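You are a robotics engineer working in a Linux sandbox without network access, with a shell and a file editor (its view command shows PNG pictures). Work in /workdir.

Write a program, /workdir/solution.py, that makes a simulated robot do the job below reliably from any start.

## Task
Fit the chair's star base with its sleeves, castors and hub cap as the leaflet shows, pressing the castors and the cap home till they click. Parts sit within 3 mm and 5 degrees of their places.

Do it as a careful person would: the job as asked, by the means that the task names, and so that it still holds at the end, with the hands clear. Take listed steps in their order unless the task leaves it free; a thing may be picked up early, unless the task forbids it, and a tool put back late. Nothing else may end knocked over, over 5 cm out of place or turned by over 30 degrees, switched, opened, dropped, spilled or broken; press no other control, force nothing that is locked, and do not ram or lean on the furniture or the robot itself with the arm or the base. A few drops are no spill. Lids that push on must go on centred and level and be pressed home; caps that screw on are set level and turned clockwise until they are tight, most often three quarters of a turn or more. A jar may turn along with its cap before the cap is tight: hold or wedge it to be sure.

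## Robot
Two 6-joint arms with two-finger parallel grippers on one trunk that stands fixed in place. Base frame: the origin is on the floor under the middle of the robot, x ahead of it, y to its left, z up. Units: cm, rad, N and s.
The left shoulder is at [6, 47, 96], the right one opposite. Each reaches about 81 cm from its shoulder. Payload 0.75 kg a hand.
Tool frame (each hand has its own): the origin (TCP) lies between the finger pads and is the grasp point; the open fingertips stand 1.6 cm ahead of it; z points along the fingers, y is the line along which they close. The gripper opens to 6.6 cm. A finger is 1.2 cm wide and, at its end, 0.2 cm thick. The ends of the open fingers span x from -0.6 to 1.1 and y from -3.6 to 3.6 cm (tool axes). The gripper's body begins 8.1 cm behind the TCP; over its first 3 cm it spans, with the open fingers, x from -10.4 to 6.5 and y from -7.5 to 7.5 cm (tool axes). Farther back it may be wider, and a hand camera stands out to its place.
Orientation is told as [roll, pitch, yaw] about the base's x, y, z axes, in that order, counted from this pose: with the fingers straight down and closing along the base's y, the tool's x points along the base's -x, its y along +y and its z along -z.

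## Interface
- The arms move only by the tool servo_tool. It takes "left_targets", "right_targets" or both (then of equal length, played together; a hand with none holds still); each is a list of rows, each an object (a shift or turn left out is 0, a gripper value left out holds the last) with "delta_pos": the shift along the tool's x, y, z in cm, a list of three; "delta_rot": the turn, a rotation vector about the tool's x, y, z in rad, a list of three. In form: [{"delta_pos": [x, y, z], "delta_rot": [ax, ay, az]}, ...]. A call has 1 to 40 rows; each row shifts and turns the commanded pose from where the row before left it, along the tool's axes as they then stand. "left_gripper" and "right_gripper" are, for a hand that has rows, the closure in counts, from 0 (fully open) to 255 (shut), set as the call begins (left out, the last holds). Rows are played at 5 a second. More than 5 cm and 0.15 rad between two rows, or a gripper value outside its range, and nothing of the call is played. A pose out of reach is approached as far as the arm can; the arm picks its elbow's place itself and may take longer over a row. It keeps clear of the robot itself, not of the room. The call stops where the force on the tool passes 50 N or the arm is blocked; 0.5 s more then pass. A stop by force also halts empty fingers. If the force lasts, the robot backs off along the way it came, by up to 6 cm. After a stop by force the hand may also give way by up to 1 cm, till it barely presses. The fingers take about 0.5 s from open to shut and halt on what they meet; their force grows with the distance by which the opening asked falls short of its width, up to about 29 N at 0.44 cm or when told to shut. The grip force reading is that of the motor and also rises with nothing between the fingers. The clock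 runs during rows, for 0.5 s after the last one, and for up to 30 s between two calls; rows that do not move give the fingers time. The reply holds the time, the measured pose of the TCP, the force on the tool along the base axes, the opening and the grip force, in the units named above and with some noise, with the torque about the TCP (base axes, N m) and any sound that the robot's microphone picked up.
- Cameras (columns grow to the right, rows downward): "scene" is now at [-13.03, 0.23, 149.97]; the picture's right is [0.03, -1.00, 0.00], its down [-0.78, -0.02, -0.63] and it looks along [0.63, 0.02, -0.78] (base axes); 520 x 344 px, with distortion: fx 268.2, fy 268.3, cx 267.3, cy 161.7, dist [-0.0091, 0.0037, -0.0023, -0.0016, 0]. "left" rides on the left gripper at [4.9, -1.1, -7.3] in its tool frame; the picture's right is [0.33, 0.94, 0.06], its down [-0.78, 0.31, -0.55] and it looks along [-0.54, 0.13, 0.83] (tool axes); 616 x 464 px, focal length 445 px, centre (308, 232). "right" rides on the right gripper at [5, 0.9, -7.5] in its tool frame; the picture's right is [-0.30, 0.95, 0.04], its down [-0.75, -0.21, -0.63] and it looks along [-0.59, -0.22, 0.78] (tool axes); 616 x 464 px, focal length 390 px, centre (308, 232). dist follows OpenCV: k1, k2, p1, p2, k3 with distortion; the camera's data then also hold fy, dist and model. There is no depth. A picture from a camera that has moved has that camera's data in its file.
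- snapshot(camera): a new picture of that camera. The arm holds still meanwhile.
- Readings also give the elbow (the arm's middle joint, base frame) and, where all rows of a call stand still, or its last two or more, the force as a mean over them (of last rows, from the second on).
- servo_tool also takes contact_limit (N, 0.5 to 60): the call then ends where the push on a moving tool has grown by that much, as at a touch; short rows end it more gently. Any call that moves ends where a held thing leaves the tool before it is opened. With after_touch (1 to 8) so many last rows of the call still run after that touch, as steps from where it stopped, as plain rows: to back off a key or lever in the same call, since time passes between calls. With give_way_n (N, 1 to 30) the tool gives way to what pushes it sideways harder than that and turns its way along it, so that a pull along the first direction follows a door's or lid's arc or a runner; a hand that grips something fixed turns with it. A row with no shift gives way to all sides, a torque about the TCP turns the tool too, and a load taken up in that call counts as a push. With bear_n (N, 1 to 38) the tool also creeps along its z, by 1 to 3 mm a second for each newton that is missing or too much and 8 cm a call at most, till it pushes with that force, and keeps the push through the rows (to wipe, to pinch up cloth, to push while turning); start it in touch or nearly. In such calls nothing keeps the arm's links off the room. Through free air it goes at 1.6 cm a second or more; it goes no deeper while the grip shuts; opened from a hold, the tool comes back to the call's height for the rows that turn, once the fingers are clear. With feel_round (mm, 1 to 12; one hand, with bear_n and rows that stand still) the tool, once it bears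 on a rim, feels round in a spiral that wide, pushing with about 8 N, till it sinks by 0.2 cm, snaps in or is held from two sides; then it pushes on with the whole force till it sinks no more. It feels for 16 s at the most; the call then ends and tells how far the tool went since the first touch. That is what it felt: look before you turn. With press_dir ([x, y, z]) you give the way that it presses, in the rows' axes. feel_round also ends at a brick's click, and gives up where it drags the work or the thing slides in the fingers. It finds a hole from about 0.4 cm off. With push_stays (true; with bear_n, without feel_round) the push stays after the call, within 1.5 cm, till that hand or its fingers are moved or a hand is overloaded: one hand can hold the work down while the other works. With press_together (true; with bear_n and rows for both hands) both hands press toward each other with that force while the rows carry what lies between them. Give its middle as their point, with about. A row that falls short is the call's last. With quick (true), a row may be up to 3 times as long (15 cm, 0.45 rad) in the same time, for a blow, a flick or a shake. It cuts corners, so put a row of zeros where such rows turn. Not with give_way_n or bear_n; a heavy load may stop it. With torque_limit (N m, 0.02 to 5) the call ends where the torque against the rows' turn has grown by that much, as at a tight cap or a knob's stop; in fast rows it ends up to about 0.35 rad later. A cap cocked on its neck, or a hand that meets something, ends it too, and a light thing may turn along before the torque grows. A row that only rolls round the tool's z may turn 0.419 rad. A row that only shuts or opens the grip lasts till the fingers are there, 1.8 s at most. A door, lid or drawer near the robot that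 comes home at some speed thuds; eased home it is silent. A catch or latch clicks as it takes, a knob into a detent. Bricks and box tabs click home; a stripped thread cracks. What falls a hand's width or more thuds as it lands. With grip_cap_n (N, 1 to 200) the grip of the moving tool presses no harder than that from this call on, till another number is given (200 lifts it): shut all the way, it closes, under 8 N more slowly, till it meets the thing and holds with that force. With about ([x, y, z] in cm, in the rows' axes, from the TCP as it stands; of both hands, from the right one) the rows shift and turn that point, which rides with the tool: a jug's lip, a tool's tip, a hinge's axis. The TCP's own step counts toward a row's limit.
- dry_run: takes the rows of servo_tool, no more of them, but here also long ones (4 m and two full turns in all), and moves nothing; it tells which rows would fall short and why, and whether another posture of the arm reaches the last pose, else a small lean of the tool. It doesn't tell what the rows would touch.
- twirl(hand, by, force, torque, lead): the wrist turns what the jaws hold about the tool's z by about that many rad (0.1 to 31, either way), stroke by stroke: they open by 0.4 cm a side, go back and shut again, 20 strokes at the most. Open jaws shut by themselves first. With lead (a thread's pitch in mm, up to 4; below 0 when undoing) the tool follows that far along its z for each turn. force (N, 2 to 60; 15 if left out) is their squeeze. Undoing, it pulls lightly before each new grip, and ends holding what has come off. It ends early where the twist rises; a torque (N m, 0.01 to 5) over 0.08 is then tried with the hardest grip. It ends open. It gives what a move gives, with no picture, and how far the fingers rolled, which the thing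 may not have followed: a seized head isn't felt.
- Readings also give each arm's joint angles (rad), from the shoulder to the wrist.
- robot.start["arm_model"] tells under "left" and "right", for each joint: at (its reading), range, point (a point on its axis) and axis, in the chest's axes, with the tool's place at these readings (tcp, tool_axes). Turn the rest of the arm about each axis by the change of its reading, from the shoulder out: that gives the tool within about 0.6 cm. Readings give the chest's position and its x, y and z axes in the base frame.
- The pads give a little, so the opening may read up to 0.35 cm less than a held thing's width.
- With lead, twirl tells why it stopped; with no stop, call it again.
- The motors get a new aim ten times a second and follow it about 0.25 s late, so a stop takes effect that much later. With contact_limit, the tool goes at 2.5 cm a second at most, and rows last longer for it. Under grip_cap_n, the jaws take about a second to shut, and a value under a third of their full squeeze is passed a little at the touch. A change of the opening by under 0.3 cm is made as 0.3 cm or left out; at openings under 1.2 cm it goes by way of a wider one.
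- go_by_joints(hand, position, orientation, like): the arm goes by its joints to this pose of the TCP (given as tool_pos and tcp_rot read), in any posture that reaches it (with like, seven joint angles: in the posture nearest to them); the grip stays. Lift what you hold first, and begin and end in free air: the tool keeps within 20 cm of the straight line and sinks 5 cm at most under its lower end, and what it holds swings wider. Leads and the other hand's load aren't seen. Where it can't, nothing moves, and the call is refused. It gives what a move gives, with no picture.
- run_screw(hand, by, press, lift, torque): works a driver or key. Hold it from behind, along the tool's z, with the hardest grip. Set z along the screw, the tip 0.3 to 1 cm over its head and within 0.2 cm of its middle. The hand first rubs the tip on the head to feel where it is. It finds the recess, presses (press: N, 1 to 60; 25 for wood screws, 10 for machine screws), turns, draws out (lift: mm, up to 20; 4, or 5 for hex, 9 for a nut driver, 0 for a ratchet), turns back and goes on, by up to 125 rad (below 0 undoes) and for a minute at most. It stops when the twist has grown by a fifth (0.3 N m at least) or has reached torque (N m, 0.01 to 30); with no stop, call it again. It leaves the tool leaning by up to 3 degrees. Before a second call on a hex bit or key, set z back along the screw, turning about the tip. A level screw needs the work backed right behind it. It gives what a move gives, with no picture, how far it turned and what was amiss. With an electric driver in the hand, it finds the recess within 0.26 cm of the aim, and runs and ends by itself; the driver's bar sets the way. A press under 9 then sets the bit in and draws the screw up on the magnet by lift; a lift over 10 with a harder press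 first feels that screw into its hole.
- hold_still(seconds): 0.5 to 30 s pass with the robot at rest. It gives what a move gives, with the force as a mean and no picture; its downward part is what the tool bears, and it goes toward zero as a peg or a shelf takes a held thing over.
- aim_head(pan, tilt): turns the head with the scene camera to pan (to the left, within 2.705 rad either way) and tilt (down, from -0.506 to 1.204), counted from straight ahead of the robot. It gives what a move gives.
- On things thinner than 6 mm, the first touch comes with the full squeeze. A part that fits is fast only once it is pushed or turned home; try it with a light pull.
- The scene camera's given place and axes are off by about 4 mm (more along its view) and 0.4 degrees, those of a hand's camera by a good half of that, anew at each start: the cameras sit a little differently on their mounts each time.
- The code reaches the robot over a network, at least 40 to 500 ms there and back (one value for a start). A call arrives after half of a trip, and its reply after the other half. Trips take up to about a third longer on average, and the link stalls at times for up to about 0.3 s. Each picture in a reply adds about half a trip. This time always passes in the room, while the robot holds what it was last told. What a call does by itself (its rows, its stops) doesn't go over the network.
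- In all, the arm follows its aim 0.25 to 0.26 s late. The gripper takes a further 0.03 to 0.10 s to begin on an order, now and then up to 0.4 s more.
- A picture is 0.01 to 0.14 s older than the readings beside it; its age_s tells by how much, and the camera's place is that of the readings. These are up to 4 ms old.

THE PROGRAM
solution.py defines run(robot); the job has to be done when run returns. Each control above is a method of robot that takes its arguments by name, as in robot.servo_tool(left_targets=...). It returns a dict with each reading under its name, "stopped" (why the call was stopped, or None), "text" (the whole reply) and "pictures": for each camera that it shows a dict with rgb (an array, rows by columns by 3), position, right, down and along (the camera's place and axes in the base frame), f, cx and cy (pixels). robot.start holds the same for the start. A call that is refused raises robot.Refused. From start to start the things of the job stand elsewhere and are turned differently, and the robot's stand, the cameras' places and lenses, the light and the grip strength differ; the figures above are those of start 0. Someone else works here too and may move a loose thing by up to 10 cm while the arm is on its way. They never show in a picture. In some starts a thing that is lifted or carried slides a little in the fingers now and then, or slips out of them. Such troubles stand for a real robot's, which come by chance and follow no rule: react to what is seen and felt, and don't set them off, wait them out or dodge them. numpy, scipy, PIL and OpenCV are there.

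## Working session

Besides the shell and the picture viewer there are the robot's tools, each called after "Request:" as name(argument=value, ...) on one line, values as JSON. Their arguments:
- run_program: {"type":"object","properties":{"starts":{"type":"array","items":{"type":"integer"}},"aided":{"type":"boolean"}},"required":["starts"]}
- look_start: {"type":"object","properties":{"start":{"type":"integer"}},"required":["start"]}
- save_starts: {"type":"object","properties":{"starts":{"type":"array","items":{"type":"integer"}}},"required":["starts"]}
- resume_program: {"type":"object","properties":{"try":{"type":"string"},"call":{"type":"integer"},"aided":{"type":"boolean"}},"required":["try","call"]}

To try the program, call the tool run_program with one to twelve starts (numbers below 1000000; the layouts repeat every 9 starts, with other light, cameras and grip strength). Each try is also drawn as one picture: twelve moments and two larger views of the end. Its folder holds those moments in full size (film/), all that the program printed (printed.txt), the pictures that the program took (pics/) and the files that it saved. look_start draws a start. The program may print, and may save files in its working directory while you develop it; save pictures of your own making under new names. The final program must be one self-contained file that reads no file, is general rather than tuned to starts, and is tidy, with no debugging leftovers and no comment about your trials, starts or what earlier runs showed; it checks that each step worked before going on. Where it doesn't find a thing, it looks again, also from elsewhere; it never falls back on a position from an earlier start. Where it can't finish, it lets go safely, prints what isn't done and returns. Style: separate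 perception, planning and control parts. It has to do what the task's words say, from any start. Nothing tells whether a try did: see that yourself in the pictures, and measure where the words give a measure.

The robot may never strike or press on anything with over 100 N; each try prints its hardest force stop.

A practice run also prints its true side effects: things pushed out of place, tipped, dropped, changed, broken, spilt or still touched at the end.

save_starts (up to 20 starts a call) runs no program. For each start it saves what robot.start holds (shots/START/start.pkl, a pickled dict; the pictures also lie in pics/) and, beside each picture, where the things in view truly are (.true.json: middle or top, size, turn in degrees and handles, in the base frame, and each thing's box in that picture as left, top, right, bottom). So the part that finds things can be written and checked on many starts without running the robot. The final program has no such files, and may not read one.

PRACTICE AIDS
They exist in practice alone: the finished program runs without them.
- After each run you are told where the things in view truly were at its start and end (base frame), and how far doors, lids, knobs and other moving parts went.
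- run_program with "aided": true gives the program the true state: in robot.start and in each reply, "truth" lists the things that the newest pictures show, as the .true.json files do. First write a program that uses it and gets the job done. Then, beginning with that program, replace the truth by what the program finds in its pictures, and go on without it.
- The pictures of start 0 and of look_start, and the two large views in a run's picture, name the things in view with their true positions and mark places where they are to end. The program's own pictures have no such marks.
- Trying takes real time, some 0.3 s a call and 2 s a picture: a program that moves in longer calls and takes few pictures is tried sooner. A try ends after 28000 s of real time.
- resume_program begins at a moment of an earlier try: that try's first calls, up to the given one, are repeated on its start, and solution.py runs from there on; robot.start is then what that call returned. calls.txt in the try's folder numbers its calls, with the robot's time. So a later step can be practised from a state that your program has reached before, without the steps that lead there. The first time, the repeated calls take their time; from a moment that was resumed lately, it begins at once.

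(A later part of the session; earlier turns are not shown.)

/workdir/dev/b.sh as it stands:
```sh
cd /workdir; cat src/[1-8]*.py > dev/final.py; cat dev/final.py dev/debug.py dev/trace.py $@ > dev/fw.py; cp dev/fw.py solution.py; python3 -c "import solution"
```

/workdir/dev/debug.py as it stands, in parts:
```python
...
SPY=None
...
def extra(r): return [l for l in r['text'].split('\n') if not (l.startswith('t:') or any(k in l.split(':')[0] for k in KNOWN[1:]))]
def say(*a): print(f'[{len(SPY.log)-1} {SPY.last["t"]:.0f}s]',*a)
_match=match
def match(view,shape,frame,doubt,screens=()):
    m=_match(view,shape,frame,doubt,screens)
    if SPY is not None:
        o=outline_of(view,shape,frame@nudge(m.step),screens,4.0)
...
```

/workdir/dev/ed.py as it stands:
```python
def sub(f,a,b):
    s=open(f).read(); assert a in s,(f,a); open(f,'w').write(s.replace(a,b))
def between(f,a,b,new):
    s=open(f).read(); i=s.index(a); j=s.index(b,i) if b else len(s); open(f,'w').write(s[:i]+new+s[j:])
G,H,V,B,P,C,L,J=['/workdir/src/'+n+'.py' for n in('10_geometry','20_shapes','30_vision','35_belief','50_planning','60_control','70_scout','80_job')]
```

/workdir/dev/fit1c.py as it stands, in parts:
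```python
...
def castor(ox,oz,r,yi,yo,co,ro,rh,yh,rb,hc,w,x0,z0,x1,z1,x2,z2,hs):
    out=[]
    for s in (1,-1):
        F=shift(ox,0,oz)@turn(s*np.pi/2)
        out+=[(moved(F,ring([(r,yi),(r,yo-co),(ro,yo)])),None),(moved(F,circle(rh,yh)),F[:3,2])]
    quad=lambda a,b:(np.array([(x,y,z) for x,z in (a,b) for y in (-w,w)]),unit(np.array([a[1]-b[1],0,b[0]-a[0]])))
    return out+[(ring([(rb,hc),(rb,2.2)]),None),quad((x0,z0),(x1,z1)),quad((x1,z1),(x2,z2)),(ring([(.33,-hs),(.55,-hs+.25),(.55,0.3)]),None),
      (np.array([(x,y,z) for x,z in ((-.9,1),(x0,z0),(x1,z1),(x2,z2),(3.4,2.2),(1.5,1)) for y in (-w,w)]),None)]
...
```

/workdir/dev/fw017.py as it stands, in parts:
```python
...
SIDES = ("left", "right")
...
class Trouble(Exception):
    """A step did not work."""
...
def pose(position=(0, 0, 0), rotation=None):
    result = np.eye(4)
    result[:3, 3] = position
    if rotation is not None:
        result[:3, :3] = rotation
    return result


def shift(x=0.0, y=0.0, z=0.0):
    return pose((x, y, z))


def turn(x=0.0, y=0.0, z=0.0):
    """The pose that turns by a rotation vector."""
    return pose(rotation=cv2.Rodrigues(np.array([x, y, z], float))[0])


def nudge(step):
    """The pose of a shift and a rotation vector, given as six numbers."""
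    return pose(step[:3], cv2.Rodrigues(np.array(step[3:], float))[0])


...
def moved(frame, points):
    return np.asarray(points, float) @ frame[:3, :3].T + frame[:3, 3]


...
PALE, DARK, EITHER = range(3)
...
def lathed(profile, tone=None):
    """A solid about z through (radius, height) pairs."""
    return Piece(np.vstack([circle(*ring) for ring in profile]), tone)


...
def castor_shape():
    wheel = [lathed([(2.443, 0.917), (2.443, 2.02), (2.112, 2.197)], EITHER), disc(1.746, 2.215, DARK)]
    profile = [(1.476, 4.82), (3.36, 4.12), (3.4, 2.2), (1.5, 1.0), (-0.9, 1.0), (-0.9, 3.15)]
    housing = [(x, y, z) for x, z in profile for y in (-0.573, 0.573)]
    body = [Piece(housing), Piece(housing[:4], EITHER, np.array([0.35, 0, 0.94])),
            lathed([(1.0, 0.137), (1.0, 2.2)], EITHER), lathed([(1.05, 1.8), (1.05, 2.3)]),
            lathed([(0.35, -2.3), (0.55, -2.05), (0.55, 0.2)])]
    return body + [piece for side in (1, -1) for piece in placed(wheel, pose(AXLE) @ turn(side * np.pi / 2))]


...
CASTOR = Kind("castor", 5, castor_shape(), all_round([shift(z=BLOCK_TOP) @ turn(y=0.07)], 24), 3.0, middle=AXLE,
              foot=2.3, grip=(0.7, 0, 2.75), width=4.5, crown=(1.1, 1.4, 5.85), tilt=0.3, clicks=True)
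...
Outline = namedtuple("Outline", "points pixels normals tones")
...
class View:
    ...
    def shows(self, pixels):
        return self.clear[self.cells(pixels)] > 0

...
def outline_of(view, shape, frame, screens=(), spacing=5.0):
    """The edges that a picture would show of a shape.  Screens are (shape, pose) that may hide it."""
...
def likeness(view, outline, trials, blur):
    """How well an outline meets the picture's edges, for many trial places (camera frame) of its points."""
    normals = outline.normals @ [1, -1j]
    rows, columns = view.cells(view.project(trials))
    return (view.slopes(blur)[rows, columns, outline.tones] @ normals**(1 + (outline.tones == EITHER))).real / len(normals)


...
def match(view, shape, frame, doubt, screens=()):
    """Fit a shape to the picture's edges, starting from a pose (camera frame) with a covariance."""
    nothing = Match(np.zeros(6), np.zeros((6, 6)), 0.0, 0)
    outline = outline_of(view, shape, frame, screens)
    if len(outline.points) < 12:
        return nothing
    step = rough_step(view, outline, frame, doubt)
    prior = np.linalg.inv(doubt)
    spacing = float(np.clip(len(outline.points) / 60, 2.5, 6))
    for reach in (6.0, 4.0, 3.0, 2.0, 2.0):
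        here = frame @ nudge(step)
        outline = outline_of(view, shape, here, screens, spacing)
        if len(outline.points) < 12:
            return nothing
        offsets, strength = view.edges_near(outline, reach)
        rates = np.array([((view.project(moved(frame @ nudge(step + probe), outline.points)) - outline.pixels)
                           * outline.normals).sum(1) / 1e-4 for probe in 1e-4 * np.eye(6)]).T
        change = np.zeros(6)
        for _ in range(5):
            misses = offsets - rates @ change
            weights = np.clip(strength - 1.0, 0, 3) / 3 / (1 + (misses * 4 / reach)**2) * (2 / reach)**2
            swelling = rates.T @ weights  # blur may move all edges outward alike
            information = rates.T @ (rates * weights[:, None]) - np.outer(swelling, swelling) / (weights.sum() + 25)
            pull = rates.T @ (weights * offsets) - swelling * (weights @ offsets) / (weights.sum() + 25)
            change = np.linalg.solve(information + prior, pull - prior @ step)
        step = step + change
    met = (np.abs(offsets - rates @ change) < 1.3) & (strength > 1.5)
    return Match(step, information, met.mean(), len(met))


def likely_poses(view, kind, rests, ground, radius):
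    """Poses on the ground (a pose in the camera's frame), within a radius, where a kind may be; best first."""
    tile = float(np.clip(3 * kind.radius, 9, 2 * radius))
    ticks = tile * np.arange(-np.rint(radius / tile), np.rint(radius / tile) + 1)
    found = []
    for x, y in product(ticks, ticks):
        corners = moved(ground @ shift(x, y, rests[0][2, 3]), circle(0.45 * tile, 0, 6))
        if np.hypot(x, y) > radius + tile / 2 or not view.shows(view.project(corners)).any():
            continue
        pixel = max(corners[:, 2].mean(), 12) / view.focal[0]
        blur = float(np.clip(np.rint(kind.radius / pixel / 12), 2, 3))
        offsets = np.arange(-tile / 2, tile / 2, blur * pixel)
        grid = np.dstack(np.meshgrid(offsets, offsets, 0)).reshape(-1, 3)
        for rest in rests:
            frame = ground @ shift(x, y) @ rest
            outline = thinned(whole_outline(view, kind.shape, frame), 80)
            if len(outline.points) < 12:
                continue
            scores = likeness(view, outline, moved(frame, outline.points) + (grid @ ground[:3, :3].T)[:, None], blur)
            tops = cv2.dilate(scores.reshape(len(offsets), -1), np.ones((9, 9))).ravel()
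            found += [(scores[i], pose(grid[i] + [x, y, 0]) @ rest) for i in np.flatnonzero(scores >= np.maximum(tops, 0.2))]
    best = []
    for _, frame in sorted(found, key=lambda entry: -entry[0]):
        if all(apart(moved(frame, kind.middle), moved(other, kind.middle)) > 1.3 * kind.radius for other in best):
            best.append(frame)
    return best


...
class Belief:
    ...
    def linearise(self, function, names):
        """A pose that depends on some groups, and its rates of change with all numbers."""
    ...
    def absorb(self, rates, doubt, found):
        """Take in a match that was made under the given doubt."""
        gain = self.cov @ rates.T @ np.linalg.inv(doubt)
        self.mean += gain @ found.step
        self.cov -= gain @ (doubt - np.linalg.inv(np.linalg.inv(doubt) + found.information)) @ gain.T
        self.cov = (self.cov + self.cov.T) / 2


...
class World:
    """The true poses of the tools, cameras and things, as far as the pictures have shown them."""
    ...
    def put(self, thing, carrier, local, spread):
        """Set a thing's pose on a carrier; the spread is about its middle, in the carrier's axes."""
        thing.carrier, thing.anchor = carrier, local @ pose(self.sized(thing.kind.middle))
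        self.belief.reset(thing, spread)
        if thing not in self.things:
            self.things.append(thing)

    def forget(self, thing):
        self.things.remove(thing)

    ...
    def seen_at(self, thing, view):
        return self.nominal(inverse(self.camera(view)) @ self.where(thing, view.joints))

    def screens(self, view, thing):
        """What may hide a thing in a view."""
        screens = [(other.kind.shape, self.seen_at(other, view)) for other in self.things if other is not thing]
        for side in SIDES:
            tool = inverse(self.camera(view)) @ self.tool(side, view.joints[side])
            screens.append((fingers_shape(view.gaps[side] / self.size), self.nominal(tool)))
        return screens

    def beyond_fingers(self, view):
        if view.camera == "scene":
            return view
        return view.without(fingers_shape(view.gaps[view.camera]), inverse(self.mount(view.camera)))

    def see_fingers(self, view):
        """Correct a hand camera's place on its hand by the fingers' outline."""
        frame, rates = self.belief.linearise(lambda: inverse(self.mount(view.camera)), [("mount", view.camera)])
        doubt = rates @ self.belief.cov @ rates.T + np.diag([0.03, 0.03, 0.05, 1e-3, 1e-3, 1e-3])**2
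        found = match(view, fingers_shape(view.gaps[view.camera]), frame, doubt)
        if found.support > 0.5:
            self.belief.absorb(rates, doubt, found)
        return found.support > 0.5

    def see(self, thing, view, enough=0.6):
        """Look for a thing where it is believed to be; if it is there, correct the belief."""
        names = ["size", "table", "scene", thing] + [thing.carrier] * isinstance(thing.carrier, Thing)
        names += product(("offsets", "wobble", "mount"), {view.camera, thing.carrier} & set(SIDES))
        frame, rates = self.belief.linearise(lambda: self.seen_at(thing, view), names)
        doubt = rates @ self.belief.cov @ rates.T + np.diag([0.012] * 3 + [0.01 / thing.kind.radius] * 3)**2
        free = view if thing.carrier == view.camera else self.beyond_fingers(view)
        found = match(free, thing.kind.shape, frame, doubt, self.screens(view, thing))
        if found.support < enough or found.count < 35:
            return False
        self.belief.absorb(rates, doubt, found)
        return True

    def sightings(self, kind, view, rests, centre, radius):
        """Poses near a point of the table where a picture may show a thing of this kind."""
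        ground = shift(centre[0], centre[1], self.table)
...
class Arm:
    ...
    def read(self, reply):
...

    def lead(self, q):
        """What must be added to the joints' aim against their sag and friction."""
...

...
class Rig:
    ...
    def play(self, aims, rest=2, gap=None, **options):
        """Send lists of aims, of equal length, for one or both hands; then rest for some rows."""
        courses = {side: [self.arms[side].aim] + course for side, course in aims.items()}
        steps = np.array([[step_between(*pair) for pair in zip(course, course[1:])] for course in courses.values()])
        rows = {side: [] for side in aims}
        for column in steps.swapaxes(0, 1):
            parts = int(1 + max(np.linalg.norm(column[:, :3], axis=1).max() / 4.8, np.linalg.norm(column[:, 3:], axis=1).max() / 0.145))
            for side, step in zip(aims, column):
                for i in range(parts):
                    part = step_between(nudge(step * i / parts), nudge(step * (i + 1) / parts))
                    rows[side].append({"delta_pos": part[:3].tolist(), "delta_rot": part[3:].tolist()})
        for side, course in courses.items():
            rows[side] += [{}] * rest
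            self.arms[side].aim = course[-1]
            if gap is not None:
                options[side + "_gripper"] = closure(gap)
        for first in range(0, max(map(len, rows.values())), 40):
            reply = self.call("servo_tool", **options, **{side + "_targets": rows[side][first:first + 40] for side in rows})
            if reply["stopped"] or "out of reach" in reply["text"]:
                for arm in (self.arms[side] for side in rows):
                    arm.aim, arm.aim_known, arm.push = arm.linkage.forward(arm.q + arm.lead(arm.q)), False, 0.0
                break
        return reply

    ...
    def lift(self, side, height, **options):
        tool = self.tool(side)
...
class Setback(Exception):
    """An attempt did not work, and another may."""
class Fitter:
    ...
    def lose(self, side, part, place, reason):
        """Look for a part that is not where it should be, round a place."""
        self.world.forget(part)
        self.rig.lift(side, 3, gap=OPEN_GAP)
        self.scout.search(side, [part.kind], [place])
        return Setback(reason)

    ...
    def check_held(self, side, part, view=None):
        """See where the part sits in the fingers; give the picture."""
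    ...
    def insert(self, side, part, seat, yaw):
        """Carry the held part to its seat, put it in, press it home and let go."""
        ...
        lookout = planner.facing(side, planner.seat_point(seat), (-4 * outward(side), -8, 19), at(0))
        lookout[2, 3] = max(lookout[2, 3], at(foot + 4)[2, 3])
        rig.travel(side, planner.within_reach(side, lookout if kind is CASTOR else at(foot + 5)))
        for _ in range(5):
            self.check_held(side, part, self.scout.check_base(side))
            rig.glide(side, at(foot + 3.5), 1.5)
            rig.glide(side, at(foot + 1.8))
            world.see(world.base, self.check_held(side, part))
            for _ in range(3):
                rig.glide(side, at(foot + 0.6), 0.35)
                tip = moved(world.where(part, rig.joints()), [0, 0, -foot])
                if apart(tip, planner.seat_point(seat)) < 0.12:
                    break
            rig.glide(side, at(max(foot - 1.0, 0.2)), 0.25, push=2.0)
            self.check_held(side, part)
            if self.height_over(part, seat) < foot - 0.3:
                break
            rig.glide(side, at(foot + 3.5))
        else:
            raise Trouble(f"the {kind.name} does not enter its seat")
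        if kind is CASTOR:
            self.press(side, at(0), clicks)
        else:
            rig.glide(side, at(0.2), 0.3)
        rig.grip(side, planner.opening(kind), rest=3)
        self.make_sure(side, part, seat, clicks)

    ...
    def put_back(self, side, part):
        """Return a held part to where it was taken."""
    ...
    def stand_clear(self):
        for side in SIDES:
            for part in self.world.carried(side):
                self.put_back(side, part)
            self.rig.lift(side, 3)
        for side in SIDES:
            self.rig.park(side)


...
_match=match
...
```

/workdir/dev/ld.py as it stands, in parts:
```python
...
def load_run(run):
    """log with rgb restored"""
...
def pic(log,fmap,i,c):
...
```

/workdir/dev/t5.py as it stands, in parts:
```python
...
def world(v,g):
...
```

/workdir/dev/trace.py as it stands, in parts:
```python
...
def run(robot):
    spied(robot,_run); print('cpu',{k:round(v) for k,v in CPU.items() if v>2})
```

```bash
cd /workdir && cp dev/fw.py dev/fw017.py && cat > dev/flip.py <<'EOF'
import sys,os,io,contextlib; sys.path.insert(0,'/workdir/dev')
from ld import *
import fw017 as fw
from fw017 import *
run=glob.glob('/workdir/runs/'+sys.argv[1])[0]; log,sees,fmap=load_run(run)
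class Fake:
    start=log[0][2]; i=0
    class Refused(Exception): pass
    def __getattr__(s,name):
        def f(**k):
            s.i+=1; n,a,r=log[s.i]; assert n==name,(s.i,n,name); r=dict(r)
            if name=='snapshot': r['pictures']={c:pic(log,fmap,s.i,c) for c in r['pictures']}
            return r
        return f
def compare(self,thing,view):
    names = ["size", "table", "scene", thing] + [thing.carrier] * isinstance(thing.carrier, Thing)
    names += product(("offsets", "wobble", "mount"), {view.camera, thing.carrier} & set(SIDES))
    frame, rates = self.belief.linearise(lambda: self.seen_at(thing, view), names)
    doubt = rates @ self.belief.cov @ rates.T + np.diag([0.012] * 3 + [0.01 / thing.kind.radius] * 3)**2
    free = view if thing.carrier == view.camera else self.beyond_fingers(view)
    sc=self.screens(view, thing)
    m=fw._match(free, thing.kind.shape, frame, doubt, sc)
    n=len(outline_of(free,thing.kind.shape,frame@nudge(m.step),sc,3.0).points)*3*frame[2,3]/view.focal[0]
    return m.support,n,frame[2,3]
_see=World.see
def see(w,th,view,*a):
    r=None
    if th.kind is CASTOR and th.carrier is None:
        m=w.belief.mean.copy()
        A=th.anchor; a0=compare(w,th,view); th.anchor=pose(A[:3,3],(turn(z=np.pi)@A)[:3,:3]); a1=compare(w,th,view); th.anchor=A
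        w.belief.mean=m
        r=(a0,a1) if A[0,0]>0 else (a1,a0)
    ok=_see(w,th,view,*a)
    if r and ok: print(view.call,'dist %.0f'%r[0][2],'right %.2f %.1f wrong %.2f %.1f'%(r[0][0],r[0][1],r[1][0],r[1][1]),'d %.1f %.1f'%tuple((r[0][0]-k)*r[0][1]-(r[1][0]-k)*r[1][1] for k in (0.5,0.7)),'' if A[0,0]>0 else 'FLIPPED',file=sys.stderr)
    return ok
World.see=see
os.makedirs('/workdir/tmp/replay'+sys.argv[1],exist_ok=True); os.chdir('/workdir/tmp/replay'+sys.argv[1])
with contextlib.redirect_stdout(io.StringIO()): fw.run(Fake())
EOF
(python3 dev/flip.py 017_start103 > tmp/f1.txt 2>&1 &  python3 dev/flip.py 017_start104 > tmp/f2.txt 2>&1; wait; python3 dev/flip.py 017_start99 > tmp/f3.txt 2>&1 &  python3 dev/flip.py 017_start100 > tmp/f4.txt 2>&1; wait); tail -n 40 tmp/f[1-4].txt
```

```text
==> tmp/f1.txt <==
29 dist 25 right 0.90 32.2 wrong 0.83 34.7 d 1.2 1.7 
29 dist 31 right 0.88 31.6 wrong 0.89 31.7 d -0.3 -0.2 
29 dist 25 right 0.91 38.9 wrong 0.83 41.9 d 2.3 2.9 
29 dist 38 right 0.94 30.3 wrong 0.82 32.6 d 3.0 3.5 FLIPPED
29 dist 32 right 0.95 18.1 wrong 0.76 16.7 d 3.8 3.5 
200 dist 19 right 0.97 29.5 wrong 0.85 33.0 d 2.1 2.9 
202 dist 13 right 0.79 25.9 wrong 0.68 36.4 d 1.1 3.2 
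204 dist 11 right 0.91 30.2 wrong 0.80 38.7 d 0.7 2.4 
206 dist 11 right 0.92 30.9 wrong 0.81 39.4 d 0.9 2.6 
247 dist 19 right 0.98 29.4 wrong 0.88 33.3 d 1.5 2.3 
249 dist 13 right 0.81 26.0 wrong 0.68 36.6 d 1.4 3.5 
251 dist 11 right 0.90 31.3 wrong 0.80 39.8 d 0.4 2.0 
292 dist 19 right 0.92 29.3 wrong 0.82 32.8 d 2.0 2.7 
294 dist 13 right 0.81 27.0 wrong 0.73 37.1 d -0.1 1.9 
296 dist 11 right 0.93 31.5 wrong 0.81 40.1 d 1.3 3.0 
339 dist 19 right 0.93 29.7 wrong 0.84 33.1 d 1.4 2.1 
341 dist 13 right 0.92 26.6 wrong 0.83 37.7 d -1.3 1.0 
343 dist 11 right 0.86 30.9 wrong 0.76 39.4 d 0.6 2.4 
368 dist 20 right 0.97 29.7 wrong 0.85 33.1 d 2.2 2.8 FLIPPED
370 dist 11 right 0.81 18.5 wrong 0.85 26.9 d -3.8 -2.1 FLIPPED
372 dist 9 right 0.92 21.9 wrong 0.77 35.4 d -0.4 2.3 FLIPPED

==> tmp/f2.txt <==
29 dist 27 right 0.92 38.0 wrong 0.84 40.4 d 2.2 2.7 
29 dist 26 right 0.96 33.8 wrong 0.84 36.1 d 3.3 3.8 
29 dist 37 right 0.90 32.8 wrong 0.74 33.4 d 4.8 4.9 
29 dist 32 right 0.94 32.7 wrong 0.85 33.9 d 2.6 2.8 
29 dist 33 right 0.95 28.8 wrong 0.93 28.2 d 1.0 0.9 
199 dist 19 right 0.95 29.8 wrong 0.84 33.9 d 1.8 2.6 
201 dist 13 right 0.91 29.0 wrong 0.80 39.4 d -0.1 1.9 
203 dist 11 right 0.93 31.9 wrong 0.78 40.3 d 2.4 4.1 
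240 dist 19 right 0.96 29.6 wrong 0.85 33.7 d 1.9 2.7 
242 dist 13 right 0.91 29.1 wrong 0.81 38.9 d -0.1 1.9 
244 dist 11 right 0.93 31.6 wrong 0.83 39.7 d 0.5 2.1 
282 dist 18 right 0.94 29.8 wrong 0.84 33.9 d 1.8 2.6 
284 dist 13 right 0.87 29.8 wrong 0.79 38.7 d -0.2 1.6 
286 dist 11 right 0.89 31.5 wrong 0.79 39.7 d 0.9 2.6 
288 dist 11 right 0.94 31.8 wrong 0.84 40.2 d 0.3 2.0 
327 dist 19 right 0.92 29.7 wrong 0.83 33.7 d 1.4 2.2 
329 dist 13 right 0.87 29.3 wrong 0.82 38.7 d -1.6 0.3 
331 dist 11 right 0.89 31.7 wrong 0.80 39.9 d 0.4 2.1 
337 dist 32 right 0.76 33.0 wrong 0.82 32.0 d -1.5 -1.6 FLIPPED
339 dist 20 right 0.88 37.1 wrong 0.76 33.0 d 5.4 4.6 FLIPPED
344 dist 31 right 0.80 30.0 wrong 0.73 33.8 d 1.4 2.2 
346 dist 19 right 0.90 38.2 wrong 0.67 34.1 d 9.6 8.8 
348 dist 13 right 0.95 29.5 wrong 0.82 38.5 d 1.2 3.0 
350 dist 11 right 0.83 31.2 wrong 0.71 39.1 d 2.3 3.8 
371 dist 19 right 0.95 29.9 wrong 0.83 33.9 d 2.1 2.9 
373 dist 13 right 0.92 30.0 wrong 0.84 38.2 d -0.2 1.4 
375 dist 11 right 0.89 30.7 wrong 0.75 38.7 d 2.3 3.8 

==> tmp/f3.txt <==
29 dist 34 right 0.95 26.4 wrong 0.88 26.9 d 1.7 1.8 
29 dist 32 right 0.95 31.7 wrong 0.93 33.4 d -0.1 0.2 
29 dist 44 right 1.00 15.6 wrong 0.90 19.8 d -0.2 0.6 
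31 dist 30 right 0.92 39.2 wrong 0.87 40.5 d 1.6 1.9 
31 dist 31 right 0.94 32.7 wrong 0.88 33.3 d 1.9 2.0 
205 dist 19 right 0.91 30.3 wrong 0.92 33.2 d -1.4 -0.8 
207 dist 14 right 0.84 30.5 wrong 0.78 36.7 d 0.1 1.3 
209 dist 11 right 0.80 32.3 wrong 0.80 40.1 d -2.2 -0.6 
246 dist 19 right 0.96 30.4 wrong 0.89 33.9 d 0.7 1.4 
248 dist 14 right 0.89 30.7 wrong 0.83 37.2 d -0.2 1.1 
250 dist 11 right 0.91 31.0 wrong 0.83 39.1 d -0.1 1.5 
288 dist 19 right 0.93 30.4 wrong 0.93 33.6 d -1.6 -0.9 
290 dist 14 right 0.84 30.5 wrong 0.79 38.1 d -0.4 1.2 
292 dist 11 right 0.91 32.1 wrong 0.80 40.2 d 1.2 2.9 
332 dist 19 right 0.96 31.1 wrong 0.90 34.4 d 0.5 1.2 
334 dist 14 right 0.97 31.7 wrong 0.86 37.9 d 1.4 2.6 
336 dist 12 right 0.93 31.9 wrong 0.83 40.1 d 0.4 2.0 
356 dist 19 right 0.97 25.9 wrong 0.89 32.7 d -0.7 0.6 
358 dist 13 right 0.94 30.2 wrong 0.74 36.8 d 4.3 5.7 
360 dist 11 right 0.96 26.6 wrong 0.85 37.3 d -0.9 1.3 

==> tmp/f4.txt <==
29 dist 26 right 0.95 37.7 wrong 0.88 42.1 d 1.2 2.1 
29 dist 26 right 0.82 30.3 wrong 0.75 31.8 d 1.7 2.0 
29 dist 32 right 0.96 28.2 wrong 0.89 28.0 d 2.0 2.0 
31 dist 28 right 0.79 31.9 wrong 0.81 33.3 d -1.0 -0.7 
31 dist 23 right 0.91 25.0 wrong 0.83 25.2 d 2.1 2.1 
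207 dist 19 right 0.94 30.3 wrong 0.85 33.8 d 1.5 2.2 
209 dist 13 right 0.77 29.6 wrong 0.72 37.5 d -0.2 1.4 
211 dist 11 right 0.92 30.9 wrong 0.79 39.6 d 1.7 3.5 
250 dist 19 right 0.96 31.4 wrong 0.77 34.8 d 5.0 5.7 
252 dist 13 right 0.95 31.0 wrong 0.84 39.4 d 0.5 2.2 
254 dist 11 right 0.94 30.8 wrong 0.84 39.3 d -0.1 1.6 
296 dist 19 right 0.94 29.7 wrong 0.78 33.7 d 3.6 4.3 
298 dist 13 right 0.81 30.4 wrong 0.75 38.5 d -0.1 1.5 
300 dist 11 right 0.96 31.2 wrong 0.81 39.8 d 1.9 3.6 
340 dist 19 right 0.94 30.8 wrong 0.86 34.7 d 0.9 1.7 
342 dist 13 right 0.93 31.4 wrong 0.85 39.3 d -0.2 1.4 
344 dist 11 right 0.85 30.3 wrong 0.79 40.2 d -1.1 0.8 
366 dist 18 right 0.85 30.0 wrong 0.71 33.6 d 3.5 4.2 
368 dist 13 right 0.82 31.1 wrong 0.69 38.9 d 2.4 3.9 
370 dist 11 right 0.94 30.6 wrong 0.81 38.9 d 1.2 2.9 
```

```bash
cd /workdir && python3 - <<'EOF'
s=open('dev/flip.py').read()
i=s.index('def see(w'); j=s.index('World.see=see')
s=s[:i]+'''SH=[copy(p) for p in CASTOR.shape]; SH[2].tone=DARK
def ev(w,th,view):
    free=w.beyond_fingers(view); frame=w.seen_at(th,view)
    o=outline_of(free,SH,frame,w.screens(view,th),2.0); k=o.tones==DARK; o=Outline(*(f[k] for f in o))
    if not k.any(): return 0,0
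    return likeness(free,o,moved(frame,o.points),2.0), k.sum()*2*frame[2,3]/view.focal[0]
def see(w,th,view,*a):
    ok=_see(w,th,view,*a)
    if ok and th.kind is CASTOR and th.carrier is None:
        A=th.anchor; a0=ev(w,th,view); th.anchor=pose(A[:3,3],(A@turn(y=-0.07)@turn(z=np.pi)@turn(y=0.07))[:3,:3]); a1=ev(w,th,view); th.anchor=A
        r=(a0,a1) if A[0,0]>0 else (a1,a0)
        print(view.call,'right %.2f %.1f wrong %.2f %.1f'%(r[0][0],r[0][1],r[1][0],r[1][1]),'d %.1f %.1f'%tuple((r[0][0]-k)*r[0][1]-(r[1][0]-k)*r[1][1] for k in (0.2,0.3)),'' if A[0,0]>0 else 'FLIPPED',file=sys.stderr)
    return ok
'''+s[j:]
open('dev/flip.py','w').write(s)
EOF
(python3 dev/flip.py 017_start103 > tmp/f1.txt 2>&1 &  python3 dev/flip.py 017_start104 > tmp/f2.txt 2>&1; wait; python3 dev/flip.py 017_start99 > tmp/f3.txt 2>&1 &  python3 dev/flip.py 017_start100 > tmp/f4.txt 2>&1; wait); paste tmp/f[12].txt; echo; paste tmp/f[34].txt
```

```text
29 right 0.73 3.8 wrong 0.55 1.2 d 1.6 1.3 	29 right 0.69 11.3 wrong 0.67 9.1 d 1.2 1.0 
29 right 0.69 4.4 wrong 0.42 1.1 d 1.9 1.6 	29 right 0.69 3.6 wrong 0.57 0.9 d 1.4 1.2 
29 right 0.72 11.4 wrong 0.70 9.2 d 1.3 1.1 	29 right 0.68 4.8 wrong 0.45 1.1 d 2.0 1.7 
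29 right 0.70 4.8 wrong 0.30 1.2 d 2.3 1.9 FLIPPED	29 right 0.68 4.5 wrong 0.52 0.9 d 1.9 1.5 
29 right 0.66 9.6 wrong 0.65 8.3 d 0.7 0.5 	29 right 0.69 11.0 wrong 0.70 8.5 d 1.2 0.9 
200 right 0.63 4.7 wrong 0.00 0.0 d 2.0 1.5 	199 right 0.60 4.5 wrong 0.00 0.0 d 1.8 1.4 
202 right 0.47 0.7 wrong 0.36 0.4 d 0.1 0.1 	201 right 0.52 1.3 wrong 0.32 0.4 d 0.4 0.3 
204 right 0.64 4.6 wrong 0.24 0.3 d 2.0 1.6 	203 right 0.62 4.5 wrong 0.20 0.3 d 1.9 1.5 
206 right 0.61 4.6 wrong 0.25 0.3 d 1.9 1.4 	240 right 0.64 4.5 wrong 0.00 0.0 d 2.0 1.5 
247 right 0.62 4.7 wrong 0.00 0.0 d 2.0 1.5 	242 right 0.51 1.3 wrong 0.27 0.3 d 0.4 0.3 
249 right 0.37 0.8 wrong 0.42 0.5 d 0.0 -0.0 	244 right 0.66 4.4 wrong 0.17 0.2 d 2.0 1.6 
251 right 0.61 4.5 wrong 0.30 0.3 d 1.8 1.4 	282 right 0.63 4.6 wrong 0.00 0.0 d 1.9 1.5 
292 right 0.59 4.7 wrong 0.00 0.0 d 1.9 1.4 	284 right 0.50 2.1 wrong 0.29 0.4 d 0.6 0.4 
294 right 0.39 1.1 wrong 0.37 0.4 d 0.1 0.1 	286 right 0.61 4.5 wrong 0.24 0.3 d 1.8 1.4 
296 right 0.59 4.6 wrong 0.28 0.4 d 1.7 1.3 	288 right 0.64 4.4 wrong 0.20 0.3 d 1.9 1.5 
339 right 0.60 4.8 wrong 0.00 0.0 d 1.9 1.5 	327 right 0.64 4.6 wrong 0.00 0.0 d 2.0 1.5 
341 right 0.24 0.9 wrong 0.44 0.6 d -0.1 -0.1 	329 right 0.55 1.7 wrong 0.29 0.4 d 0.6 0.4 
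343 right 0.61 4.5 wrong 0.33 0.3 d 1.8 1.4 	331 right 0.63 4.5 wrong 0.22 0.3 d 2.0 1.5 
368 right 0.65 4.9 wrong 0.06 0.1 d 2.2 1.7 FLIPPED	337 right 0.59 4.4 wrong 0.19 0.2 d 1.7 1.3 FLIPPED
370 right 0.00 0.0 wrong 0.49 0.1 d -0.0 -0.0 FLIPPED	339 right 0.48 4.7 wrong 0.00 0.0 d 1.3 0.9 FLIPPED
372 right 0.34 0.4 wrong 0.24 0.3 d 0.0 0.0 FLIPPED	344 right 0.57 4.4 wrong 0.00 0.0 d 1.6 1.2 
	346 right 0.66 12.3 wrong 0.67 8.8 d 1.5 1.1 
	348 right 0.53 1.6 wrong 0.00 0.0 d 0.5 0.4 
	350 right 0.62 4.5 wrong 0.23 0.2 d 1.9 1.5 
	371 right 0.66 4.5 wrong 0.00 0.0 d 2.1 1.6 
	373 right 0.61 2.7 wrong 0.27 0.3 d 1.1 0.8 
	375 right 0.66 4.5 wrong 0.19 0.2 d 2.1 1.6 

29 right 0.75 4.5 wrong 0.44 1.1 d 2.3 1.9 	29 right 0.72 10.8 wrong 0.69 8.6 d 1.3 1.1 
29 right 0.70 9.6 wrong 0.66 5.5 d 2.3 1.9 	29 right 0.55 3.4 wrong 0.40 0.1 d 1.2 0.8 
29 right 0.68 3.4 wrong 0.09 1.7 d 1.8 1.6 	29 right 0.68 10.6 wrong 0.68 8.2 d 1.2 1.0 
31 right 0.77 12.0 wrong 0.75 8.7 d 2.0 1.7 	31 right 0.69 4.0 wrong 0.24 1.2 d 2.0 1.7 
31 right 0.79 3.9 wrong 0.18 0.7 d 2.3 2.0 	31 right 0.00 0.0 wrong 0.58 1.1 d -0.4 -0.3 
205 right 0.73 4.4 wrong 0.00 0.0 d 2.3 1.9 	207 right 0.59 4.5 wrong 0.12 0.1 d 1.8 1.3 
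207 right 0.70 4.1 wrong 0.46 0.7 d 1.9 1.6 	209 right 0.61 3.3 wrong 0.44 0.6 d 1.2 0.9 
209 right 0.70 4.5 wrong 0.32 0.6 d 2.2 1.8 	211 right 0.59 4.5 wrong 0.31 0.5 d 1.7 1.3 
246 right 0.77 4.5 wrong 0.00 0.0 d 2.5 2.1 	250 right 0.61 4.7 wrong 0.00 0.0 d 1.9 1.4 
248 right 0.71 4.2 wrong 0.42 0.7 d 2.0 1.6 	252 right 0.61 3.1 wrong 0.41 0.5 d 1.2 0.9 
250 right 0.72 4.4 wrong 0.21 0.6 d 2.3 1.9 	254 right 0.62 4.4 wrong 0.29 0.5 d 1.8 1.4 
288 right 0.73 4.4 wrong 0.00 0.0 d 2.3 1.9 	296 right 0.57 4.6 wrong 0.18 0.1 d 1.7 1.2 
290 right 0.65 4.2 wrong 0.45 0.6 d 1.8 1.4 	298 right 0.59 4.2 wrong 0.46 0.6 d 1.4 1.1 
292 right 0.70 4.5 wrong 0.33 0.6 d 2.1 1.8 	300 right 0.62 4.4 wrong 0.33 0.5 d 1.8 1.4 
332 right 0.75 4.4 wrong 0.00 0.0 d 2.4 2.0 	340 right 0.62 4.7 wrong 0.00 0.0 d 2.0 1.5 
334 right 0.75 4.2 wrong 0.41 0.5 d 2.2 1.8 	342 right 0.64 3.6 wrong 0.41 0.5 d 1.5 1.2 
336 right 0.71 4.6 wrong 0.36 0.6 d 2.2 1.8 	344 right 0.63 4.5 wrong 0.30 0.6 d 1.9 1.5 
356 right 0.66 4.8 wrong -0.01 0.1 d 2.2 1.8 	366 right 0.60 4.7 wrong 0.23 0.3 d 1.9 1.4 
358 right 0.69 4.7 wrong 0.27 0.6 d 2.3 1.9 	368 right 0.64 3.2 wrong 0.43 0.5 d 1.3 1.0 
360 right 0.66 5.0 wrong 0.19 0.5 d 2.3 1.8 	370 right 0.64 4.5 wrong 0.33 0.5 d 1.9 1.5 
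```

```bash
cd /workdir && cat > dev/fr3.py <<'EOF'
import numpy as np,glob
np.set_printoptions(suppress=True,precision=1,linewidth=200)
for f in sorted(glob.glob('runs/01[47]_*/moves.npy')):
    M=np.load(f)
    for side in (1,0):
        m=M[(M[:,1]==side)&(M[:,2]==1)&(M[:,3]==0)]
        if len(m)<60: continue
        oh=m[:,4]-0.4; out=[]
        for j in (1,2):
            way=m[:,5+j]; lead=m[:,11+j]*1e3; err=m[:,17+j]*1e3; k=np.abs(way)>0.95
            A=np.c_[np.ones(len(m)),oh,way,way*oh][k]; c=np.linalg.lstsq(A,lead[k],rcond=None)[0]
            out.append(f'j{j} {c} res {np.std(lead[k]-A@c):.1f} now {np.sqrt(np.mean(err[k]**2)):.1f}')
        print(f[5:17],side,len(m),*out)
EOF
python3 dev/fr3.py; python3 - <<'EOF'
import numpy as np
np.set_printoptions(suppress=True,precision=1,linewidth=200)
M=np.load('/workdir/runs/017_start104/moves.npy'); m=M[(M[:,1]==1)&(M[:,2]==1)&(M[:,3]==0)&(M[:,0]>130)&(M[:,0]<425)]
for r in m: print(int(r[0]),'oh %.2f'%r[4],'way',r[6:8],'lead',r[12:14]*1e3,'err',r[18:20]*1e3,'q',np.degrees(r[24:26]))
EOF
```

```text
014_start101 1 118 j1 [-18.9 -59.6  16.9  18. ] res 3.6 now 17.2 j2 [-0.7 -1.   9.9 16.5] res 5.7 now 7.4
014_start101 0 100 j1 [-16.8 -62.2  17.7  24.6] res 3.7 now 3.6 j2 [-10.2   3.7   7.1  -4.5] res 6.3 now 6.3
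014_start106 1 88 j1 [-19.3 -49.3  18.7  32.3] res 2.4 now 2.3 j2 [ -8.3 -10.6   7.8   2.5] res 4.1 now 4.1
014_start107 1 120 j1 [-28.  -54.2  18.   12.7] res 3.3 now 3.2 j2 [ 1.3 -1.3  7.6 17. ] res 5.4 now 5.6
014_start107 0 101 j1 [-18.2 -54.7  16.5  33.5] res 4.0 now 4.2 j2 [ -8.7 -17.7   5.6  -6. ] res 6.5 now 5.9
017_start100 1 122 j1 [-22.8 -35.4  18.4  28.1] res 4.2 now 4.3 j2 [ -5.1 -52.5   6.2   5.6] res 6.7 now 7.4
017_start100 0 99 j1 [-19.3 -74.6  17.8  24.6] res 3.4 now 4.4 j2 [-1.7 -1.1  6.2  9.5] res 4.6 now 5.2
017_start103 1 114 j1 [-21.6 -61.9  18.5  32.9] res 2.5 now 2.8 j2 [ -2.8  13.6   7.3 -11. ] res 3.8 now 4.0
017_start103 0 116 j1 [-21.3 -33.1  18.   28.2] res 3.3 now 3.5 j2 [ -9.6 -20.9   6.9 -12.6] res 5.5 now 5.7
017_start104 1 134 j1 [ -23.1 -104.9   18.    34.8] res 6.1 now 4.7 j2 [-1.1 16.3  6.4  3. ] res 6.0 now 6.5
017_start104 0 110 j1 [-19.6 -51.5  18.5  22.2] res 3.2 now 3.7 j2 [ -5.7 -13.9   6.8  -2.7] res 4.3 now 4.6
017_start106 1 117 j1 [-19.  -61.8  18.8  34.6] res 2.7 now 2.7 j2 [-7.2  0.8  7.7  6.9] res 4.2 now 4.4
017_start106 0 97 j1 [-25.6 -37.8  17.1  34.5] res 3.8 now 4.3 j2 [ -8.1 -20.4   7.9  -1.2] res 6.8 now 7.2
017_start99/ 1 119 j1 [-20.9 -73.3  17.2  36. ] res 3.3 now 3.7 j2 [-3.7 -9.2  4.3 25. ] res 5.3 now 5.8
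017_start99/ 0 98 j1 [-23.2 -53.9  20.6  13.6] res 3.9 now 4.1 j2 [-7.  20.   6.9  7.3] res 6.8 now 7.1
132 oh 0.40 way [-1. -1.] lead [-42.2   2.1] err [-1.  10.9] q [ 21.3 106.1]
133 oh 0.35 way [-1.  1.] lead [-28.6   1.7] err [ 8.9 -4.1] q [ 10.5 117.7]
135 oh 0.50 way [1. 1.] lead [-4.7  3.2] err [-0.  -2.3] q [35.5 74.8]
139 oh 0.52 way [ 1. -1.] lead [-13.   -2.9] err [-7.9  4.6] q [44.4 73.3]
140 oh 0.52 way [1. 1.] lead [-13.5  18.5] err [-5.7 13.7] q [47.9 73.4]
146 oh 0.43 way [-1. -1.] lead [-45.7  -2.2] err [-4.7  4.5] q [29.2 99.3]
148 oh 0.40 way [-1.  1.] lead [-40.1   7.2] err [-0.4  0.9] q [ 20.2 107.6]
153 oh 0.41 way [1. 1.] lead [-6.1 11.8] err [1.9 5.2] q [ 21.6 102.4]
155 oh 0.47 way [ 1. -1.] lead [-7.8 -6.2] err [ 0.5 -0.1] q [33.  89.6]
157 oh 0.47 way [1. 1.] lead [-6.6 11.2] err [1.5 3.9] q [36.5 90.3]
160 oh 0.47 way [-1. -1.] lead [-46.8  -0.5] err [-1.2  5.6] q [32.4 88.8]
162 oh 0.41 way [1. 1.] lead [-3.6  4.5] err [ 2.9 -3.3] q [ 18.6 103.8]
164 oh 0.41 way [1. 1.] lead [-6.9 12.6] err [-1.5  5.2] q [ 20.2 104.5]
165 oh 0.40 way [1. 1.] lead [-3.3  1.4] err [ 2.6 -6.8] q [ 21.9 106.1]
167 oh 0.40 way [1.  0.7] lead [-4.7  5.1] err [ 0.3 -0.4] q [ 23.4 106.3]
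170 oh 0.41 way [ 1.  -0.1] lead [-5.6  0.8] err [-0.7  0.3] q [ 26.8 106.7]
172 oh 0.41 way [-1. -1.] lead [-37.2  -3.9] err [3.9 1.3] q [ 21.8 105.2]
173 oh 0.36 way [-1.  1.] lead [-30.3   9.1] err [5.3 1.9] q [ 11.6 116.1]
175 oh 0.48 way [1. 1.] lead [-0.8 -0.9] err [ 5.8 -8.5] q [33.8 84.3]
177 oh 0.52 way [ 1. -1.] lead [-4.8 -7.1] err [ 0.8 -1.9] q [42.8 71.6]
179 oh 0.52 way [1. 1.] lead [-7.6 12.6] err [-2.4  6.5] q [45.9 72.3]
182 oh 0.52 way [-1. -1.] lead [-42.4 -20. ] err [  4.9 -14.6] q [42.  71.6]
184 oh 0.51 way [1. 1.] lead [-11.6  16.6] err [-5.6  9.7] q [36.9 72.9]
186 oh 0.51 way [1. 1.] lead [-6.1  8.3] err [ 1.6 -0.3] q [37.4 74.6]
187 oh 0.51 way [1. 1.] lead [-4.3  5. ] err [ 2.9 -3.6] q [38.7 75.8]
189 oh 0.51 way [1. 1.] lead [-2.8  2.6] err [ 3.4 -5.4] q [39.7 76.5]
192 oh 0.51 way [ 1.  -0.1] lead [-9.8  2.7] err [-4.8  3.3] q [42.7 76.7]
194 oh 0.51 way [-1. -1.] lead [-54.4   2. ] err [-10.    8.8] q [39.5 74.8]
195 oh 0.48 way [-1. -1.] lead [-49.1   3.3] err [-3.3  8.8] q [26.3 70.8]
197 oh 0.23 way [-0.7 -0.2] lead [-24.4  -0.6] err [-1.9 -1. ] q [-23.9 122.1]
221 oh 0.39 way [1. 1.] lead [-5.6  8.1] err [-1.2  0.9] q [ 19.5 108.7]
225 oh 0.43 way [ 1. -1.] lead [ -0.8 -10.9] err [ 4.8 -6.8] q [ 29.6 100.6]
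226 oh 0.43 way [ 1.  -0.1] lead [-5.9  2.6] err [-2.   2.3] q [ 34.4 100.6]
232 oh 0.51 way [-1. -1.] lead [-49.4  -0.9] err [-0.3  4.3] q [41.5 75.9]
234 oh 0.49 way [-1.   0.7] lead [-43.7   1.2] err [ 3.8 -4.4] q [30.9 78.5]
238 oh 0.23 way [-0.7 -0.7] lead [-18.9  -3.9] err [ 2.5 -0.9] q [-24.1 122.1]
263 oh 0.40 way [1. 1.] lead [-0.2  3.8] err [ 3.9 -3.5] q [ 20.9 106.2]
267 oh 0.44 way [ 1. -1.] lead [-2.9 -3.6] err [0.4 0.9] q [31.2 97.8]
268 oh 0.44 way [1.  0.8] lead [-3.4  5.9] err [-0.2  0.1] q [35.6 98.3]
274 oh 0.51 way [-1. -1.] lead [-48.6  -4. ] err [-0.7  0.4] q [41.9 75.8]
276 oh 0.49 way [-1.   0.1] lead [-40.2  -0.3] err [ 6.4 -1.9] q [31.2 77.7]
280 oh 0.23 way [-0.7 -0.7] lead [-15.   -7.9] err [ 4.7 -4.9] q [-24.3 122.4]
308 oh 0.41 way [1. 1.] lead [-2.7  7.6] err [0.  0.8] q [ 22.1 104.4]
312 oh 0.44 way [ 1. -1.] lead [ -1.  -10.1] err [ 2.4 -5.8] q [32.  96.6]
313 oh 0.45 way [1. 0.] lead [-2.3  3.3] err [0.3 2.4] q [36.3 96.6]
319 oh 0.51 way [-1. -1.] lead [-47.1  -1. ] err [-1.1  4.3] q [41.9 75.4]
321 oh 0.49 way [-1.   0.6] lead [-53.1  19.3] err [-8.3 14.5] q [32.  76.8]
325 oh 0.23 way [-0.7 -0.7] lead [-15.9  -9.1] err [ 6.4 -6.1] q [-24.4 122.5]
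395 oh 0.37 way [1. 1.] lead [-6.1 -3.2] err [ -5.  -10.1] q [ 22.1 116.6]
397 oh 0.44 way [ 1. -1.] lead [-11.9 -19.9] err [ -7.7 -15.2] q [33.7 99.2]
399 oh 0.44 way [ 1. -1.] lead [-15.7 -14.2] err [-8.8 -8.1] q [38.1 98.7]
401 oh 0.44 way [-1. -1.] lead [-53.1  -9.4] err [-9.6 -2.1] q [38.1 98.3]
403 oh 0.44 way [-1. -1.] lead [-56.4  -9.9] err [-9.6 -2.3] q [38.1 98.3]
405 oh 0.44 way [-1.  -0.8] lead [-54.4 -13.2] err [-4.2 -6.8] q [33.2 98.6]
407 oh 0.56 way [1. 1.] lead [-30.   19.7] err [-17.7  14.4] q [50.7 52.6]
409 oh 0.56 way [-0.7  1. ] lead [-58.3  27.6] err [-4.7 20.7] q [50.7 53.8]
410 oh 0.56 way [1. 1.] lead [-25.4   2.3] err [-9.7 -6.1] q [52.2 56.2]
412 oh 0.56 way [1. 1.] lead [-29.7   8.8] err [-10.6   1.6] q [53.3 56.2]
415 oh 0.56 way [-1. -1.] lead [-74.7   2. ] err [-13.3  10. ] q [51.2 54.3]
417 oh 0.56 way [-1.  1.] lead [-72.9  14.7] err [-8.  7.] q [51.  54.3]
418 oh 0.56 way [1. 1.] lead [-19.4   0.4] err [ 3.2 -8.3] q [51.6 56.1]
420 oh 0.56 way [1.  0.3] lead [-28.2   5.6] err [-6.7  3.3] q [53.2 55.9]
421 oh 0.56 way [-0.9  0.8] lead [-71.7   8.1] err [-5.4  1.9] q [53.1 56. ]
422 oh 0.56 way [-1.  1.] lead [-71.4   6.1] err [-3.7 -1.4] q [53.  56.1]
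```

```bash
cd /workdir && cat > tmp/e.py <<'EOF'
import sys; sys.path.insert(0,'dev')
from ed import *
sub(H,"lathed([(1.0, 0.137), (1.0, 2.2)], EITHER)","lathed([(1.0, 0.137), (1.0, 2.2)], DARK)")
sub(V,"> 1.3 * kind.radius for other in best","> 1.9 * kind.radius for other in best")
sub(C,"for arm in (self.arms[side] for side in rows):","for arm in self.arms.values():")
sub(B,'''        self.belief.absorb(rates, doubt, found)
        return True
''','''        self.belief.absorb(rates, doubt, found)
        if thing.kind is CASTOR and thing.carrier is None:
            self.find_collar(thing, free)
        return True

    def find_collar(self, castor, view):
        """Turned half round, a castor's wheels look the same: take the way in which its dark collar shows."""
        def evidence(anchor):
            castor.anchor = anchor
            frame = self.seen_at(castor, view)
            outline = outline_of(view, CASTOR.shape, frame, self.screens(view, castor), 2.0)
            dark = Outline(*(field[outline.tones == DARK] for field in outline))
            length = 2.0 * len(dark.points) * frame[2, 3] / view.focal[0]
            return length and length * (likeness(view, dark, moved(frame, dark.points), 2.0) - 0.3)

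        own, other = castor.anchor, pose(castor.anchor[:3, 3], (turn(z=np.pi) @ castor.anchor)[:3, :3])
        castor.anchor = other if evidence(other) > evidence(own) + 0.6 else own
''')
sub(J,"        for _ in range(5):\n            self.check_held(","        for _ in range(3):\n            self.check_held(")
sub(J,'''            raise Trouble(f"the {kind.name} does not enter its seat")''','''            self.put_back(side, part)
            raise Setback("the part does not enter its seat")''')
sub(J,'''        self.world.forget(part)

    def stand_clear''','''        self.world.put(part, None, shift(z=-self.world.table) @ self.origins[part], [0.2, 0.2, 0.1, 0.01, 0.01, 0])
        self.rig.lift(side, 4)

    def stand_clear''')
sub('dev/debug.py',"""def say(*a): print(f'[{len(SPY.log)-1} {SPY.last["t"]:.0f}s]',*a)""","""def say(*a):
    with open('trace.txt','a') as h: _print(f'[{len(SPY.log)-1} {SPY.last["t"]:.0f}s]',*a,file=h)
import builtins; _print=builtins.print
def print(*a):
    _print(f'[{len(SPY.log)-1}]',*a); say('PRINT',*a)""")
sub('dev/trace.py',"print('cpu'","say('cpu'")
EOF
python3 tmp/e.py && bash dev/b.sh
```

```text
(no output)
```

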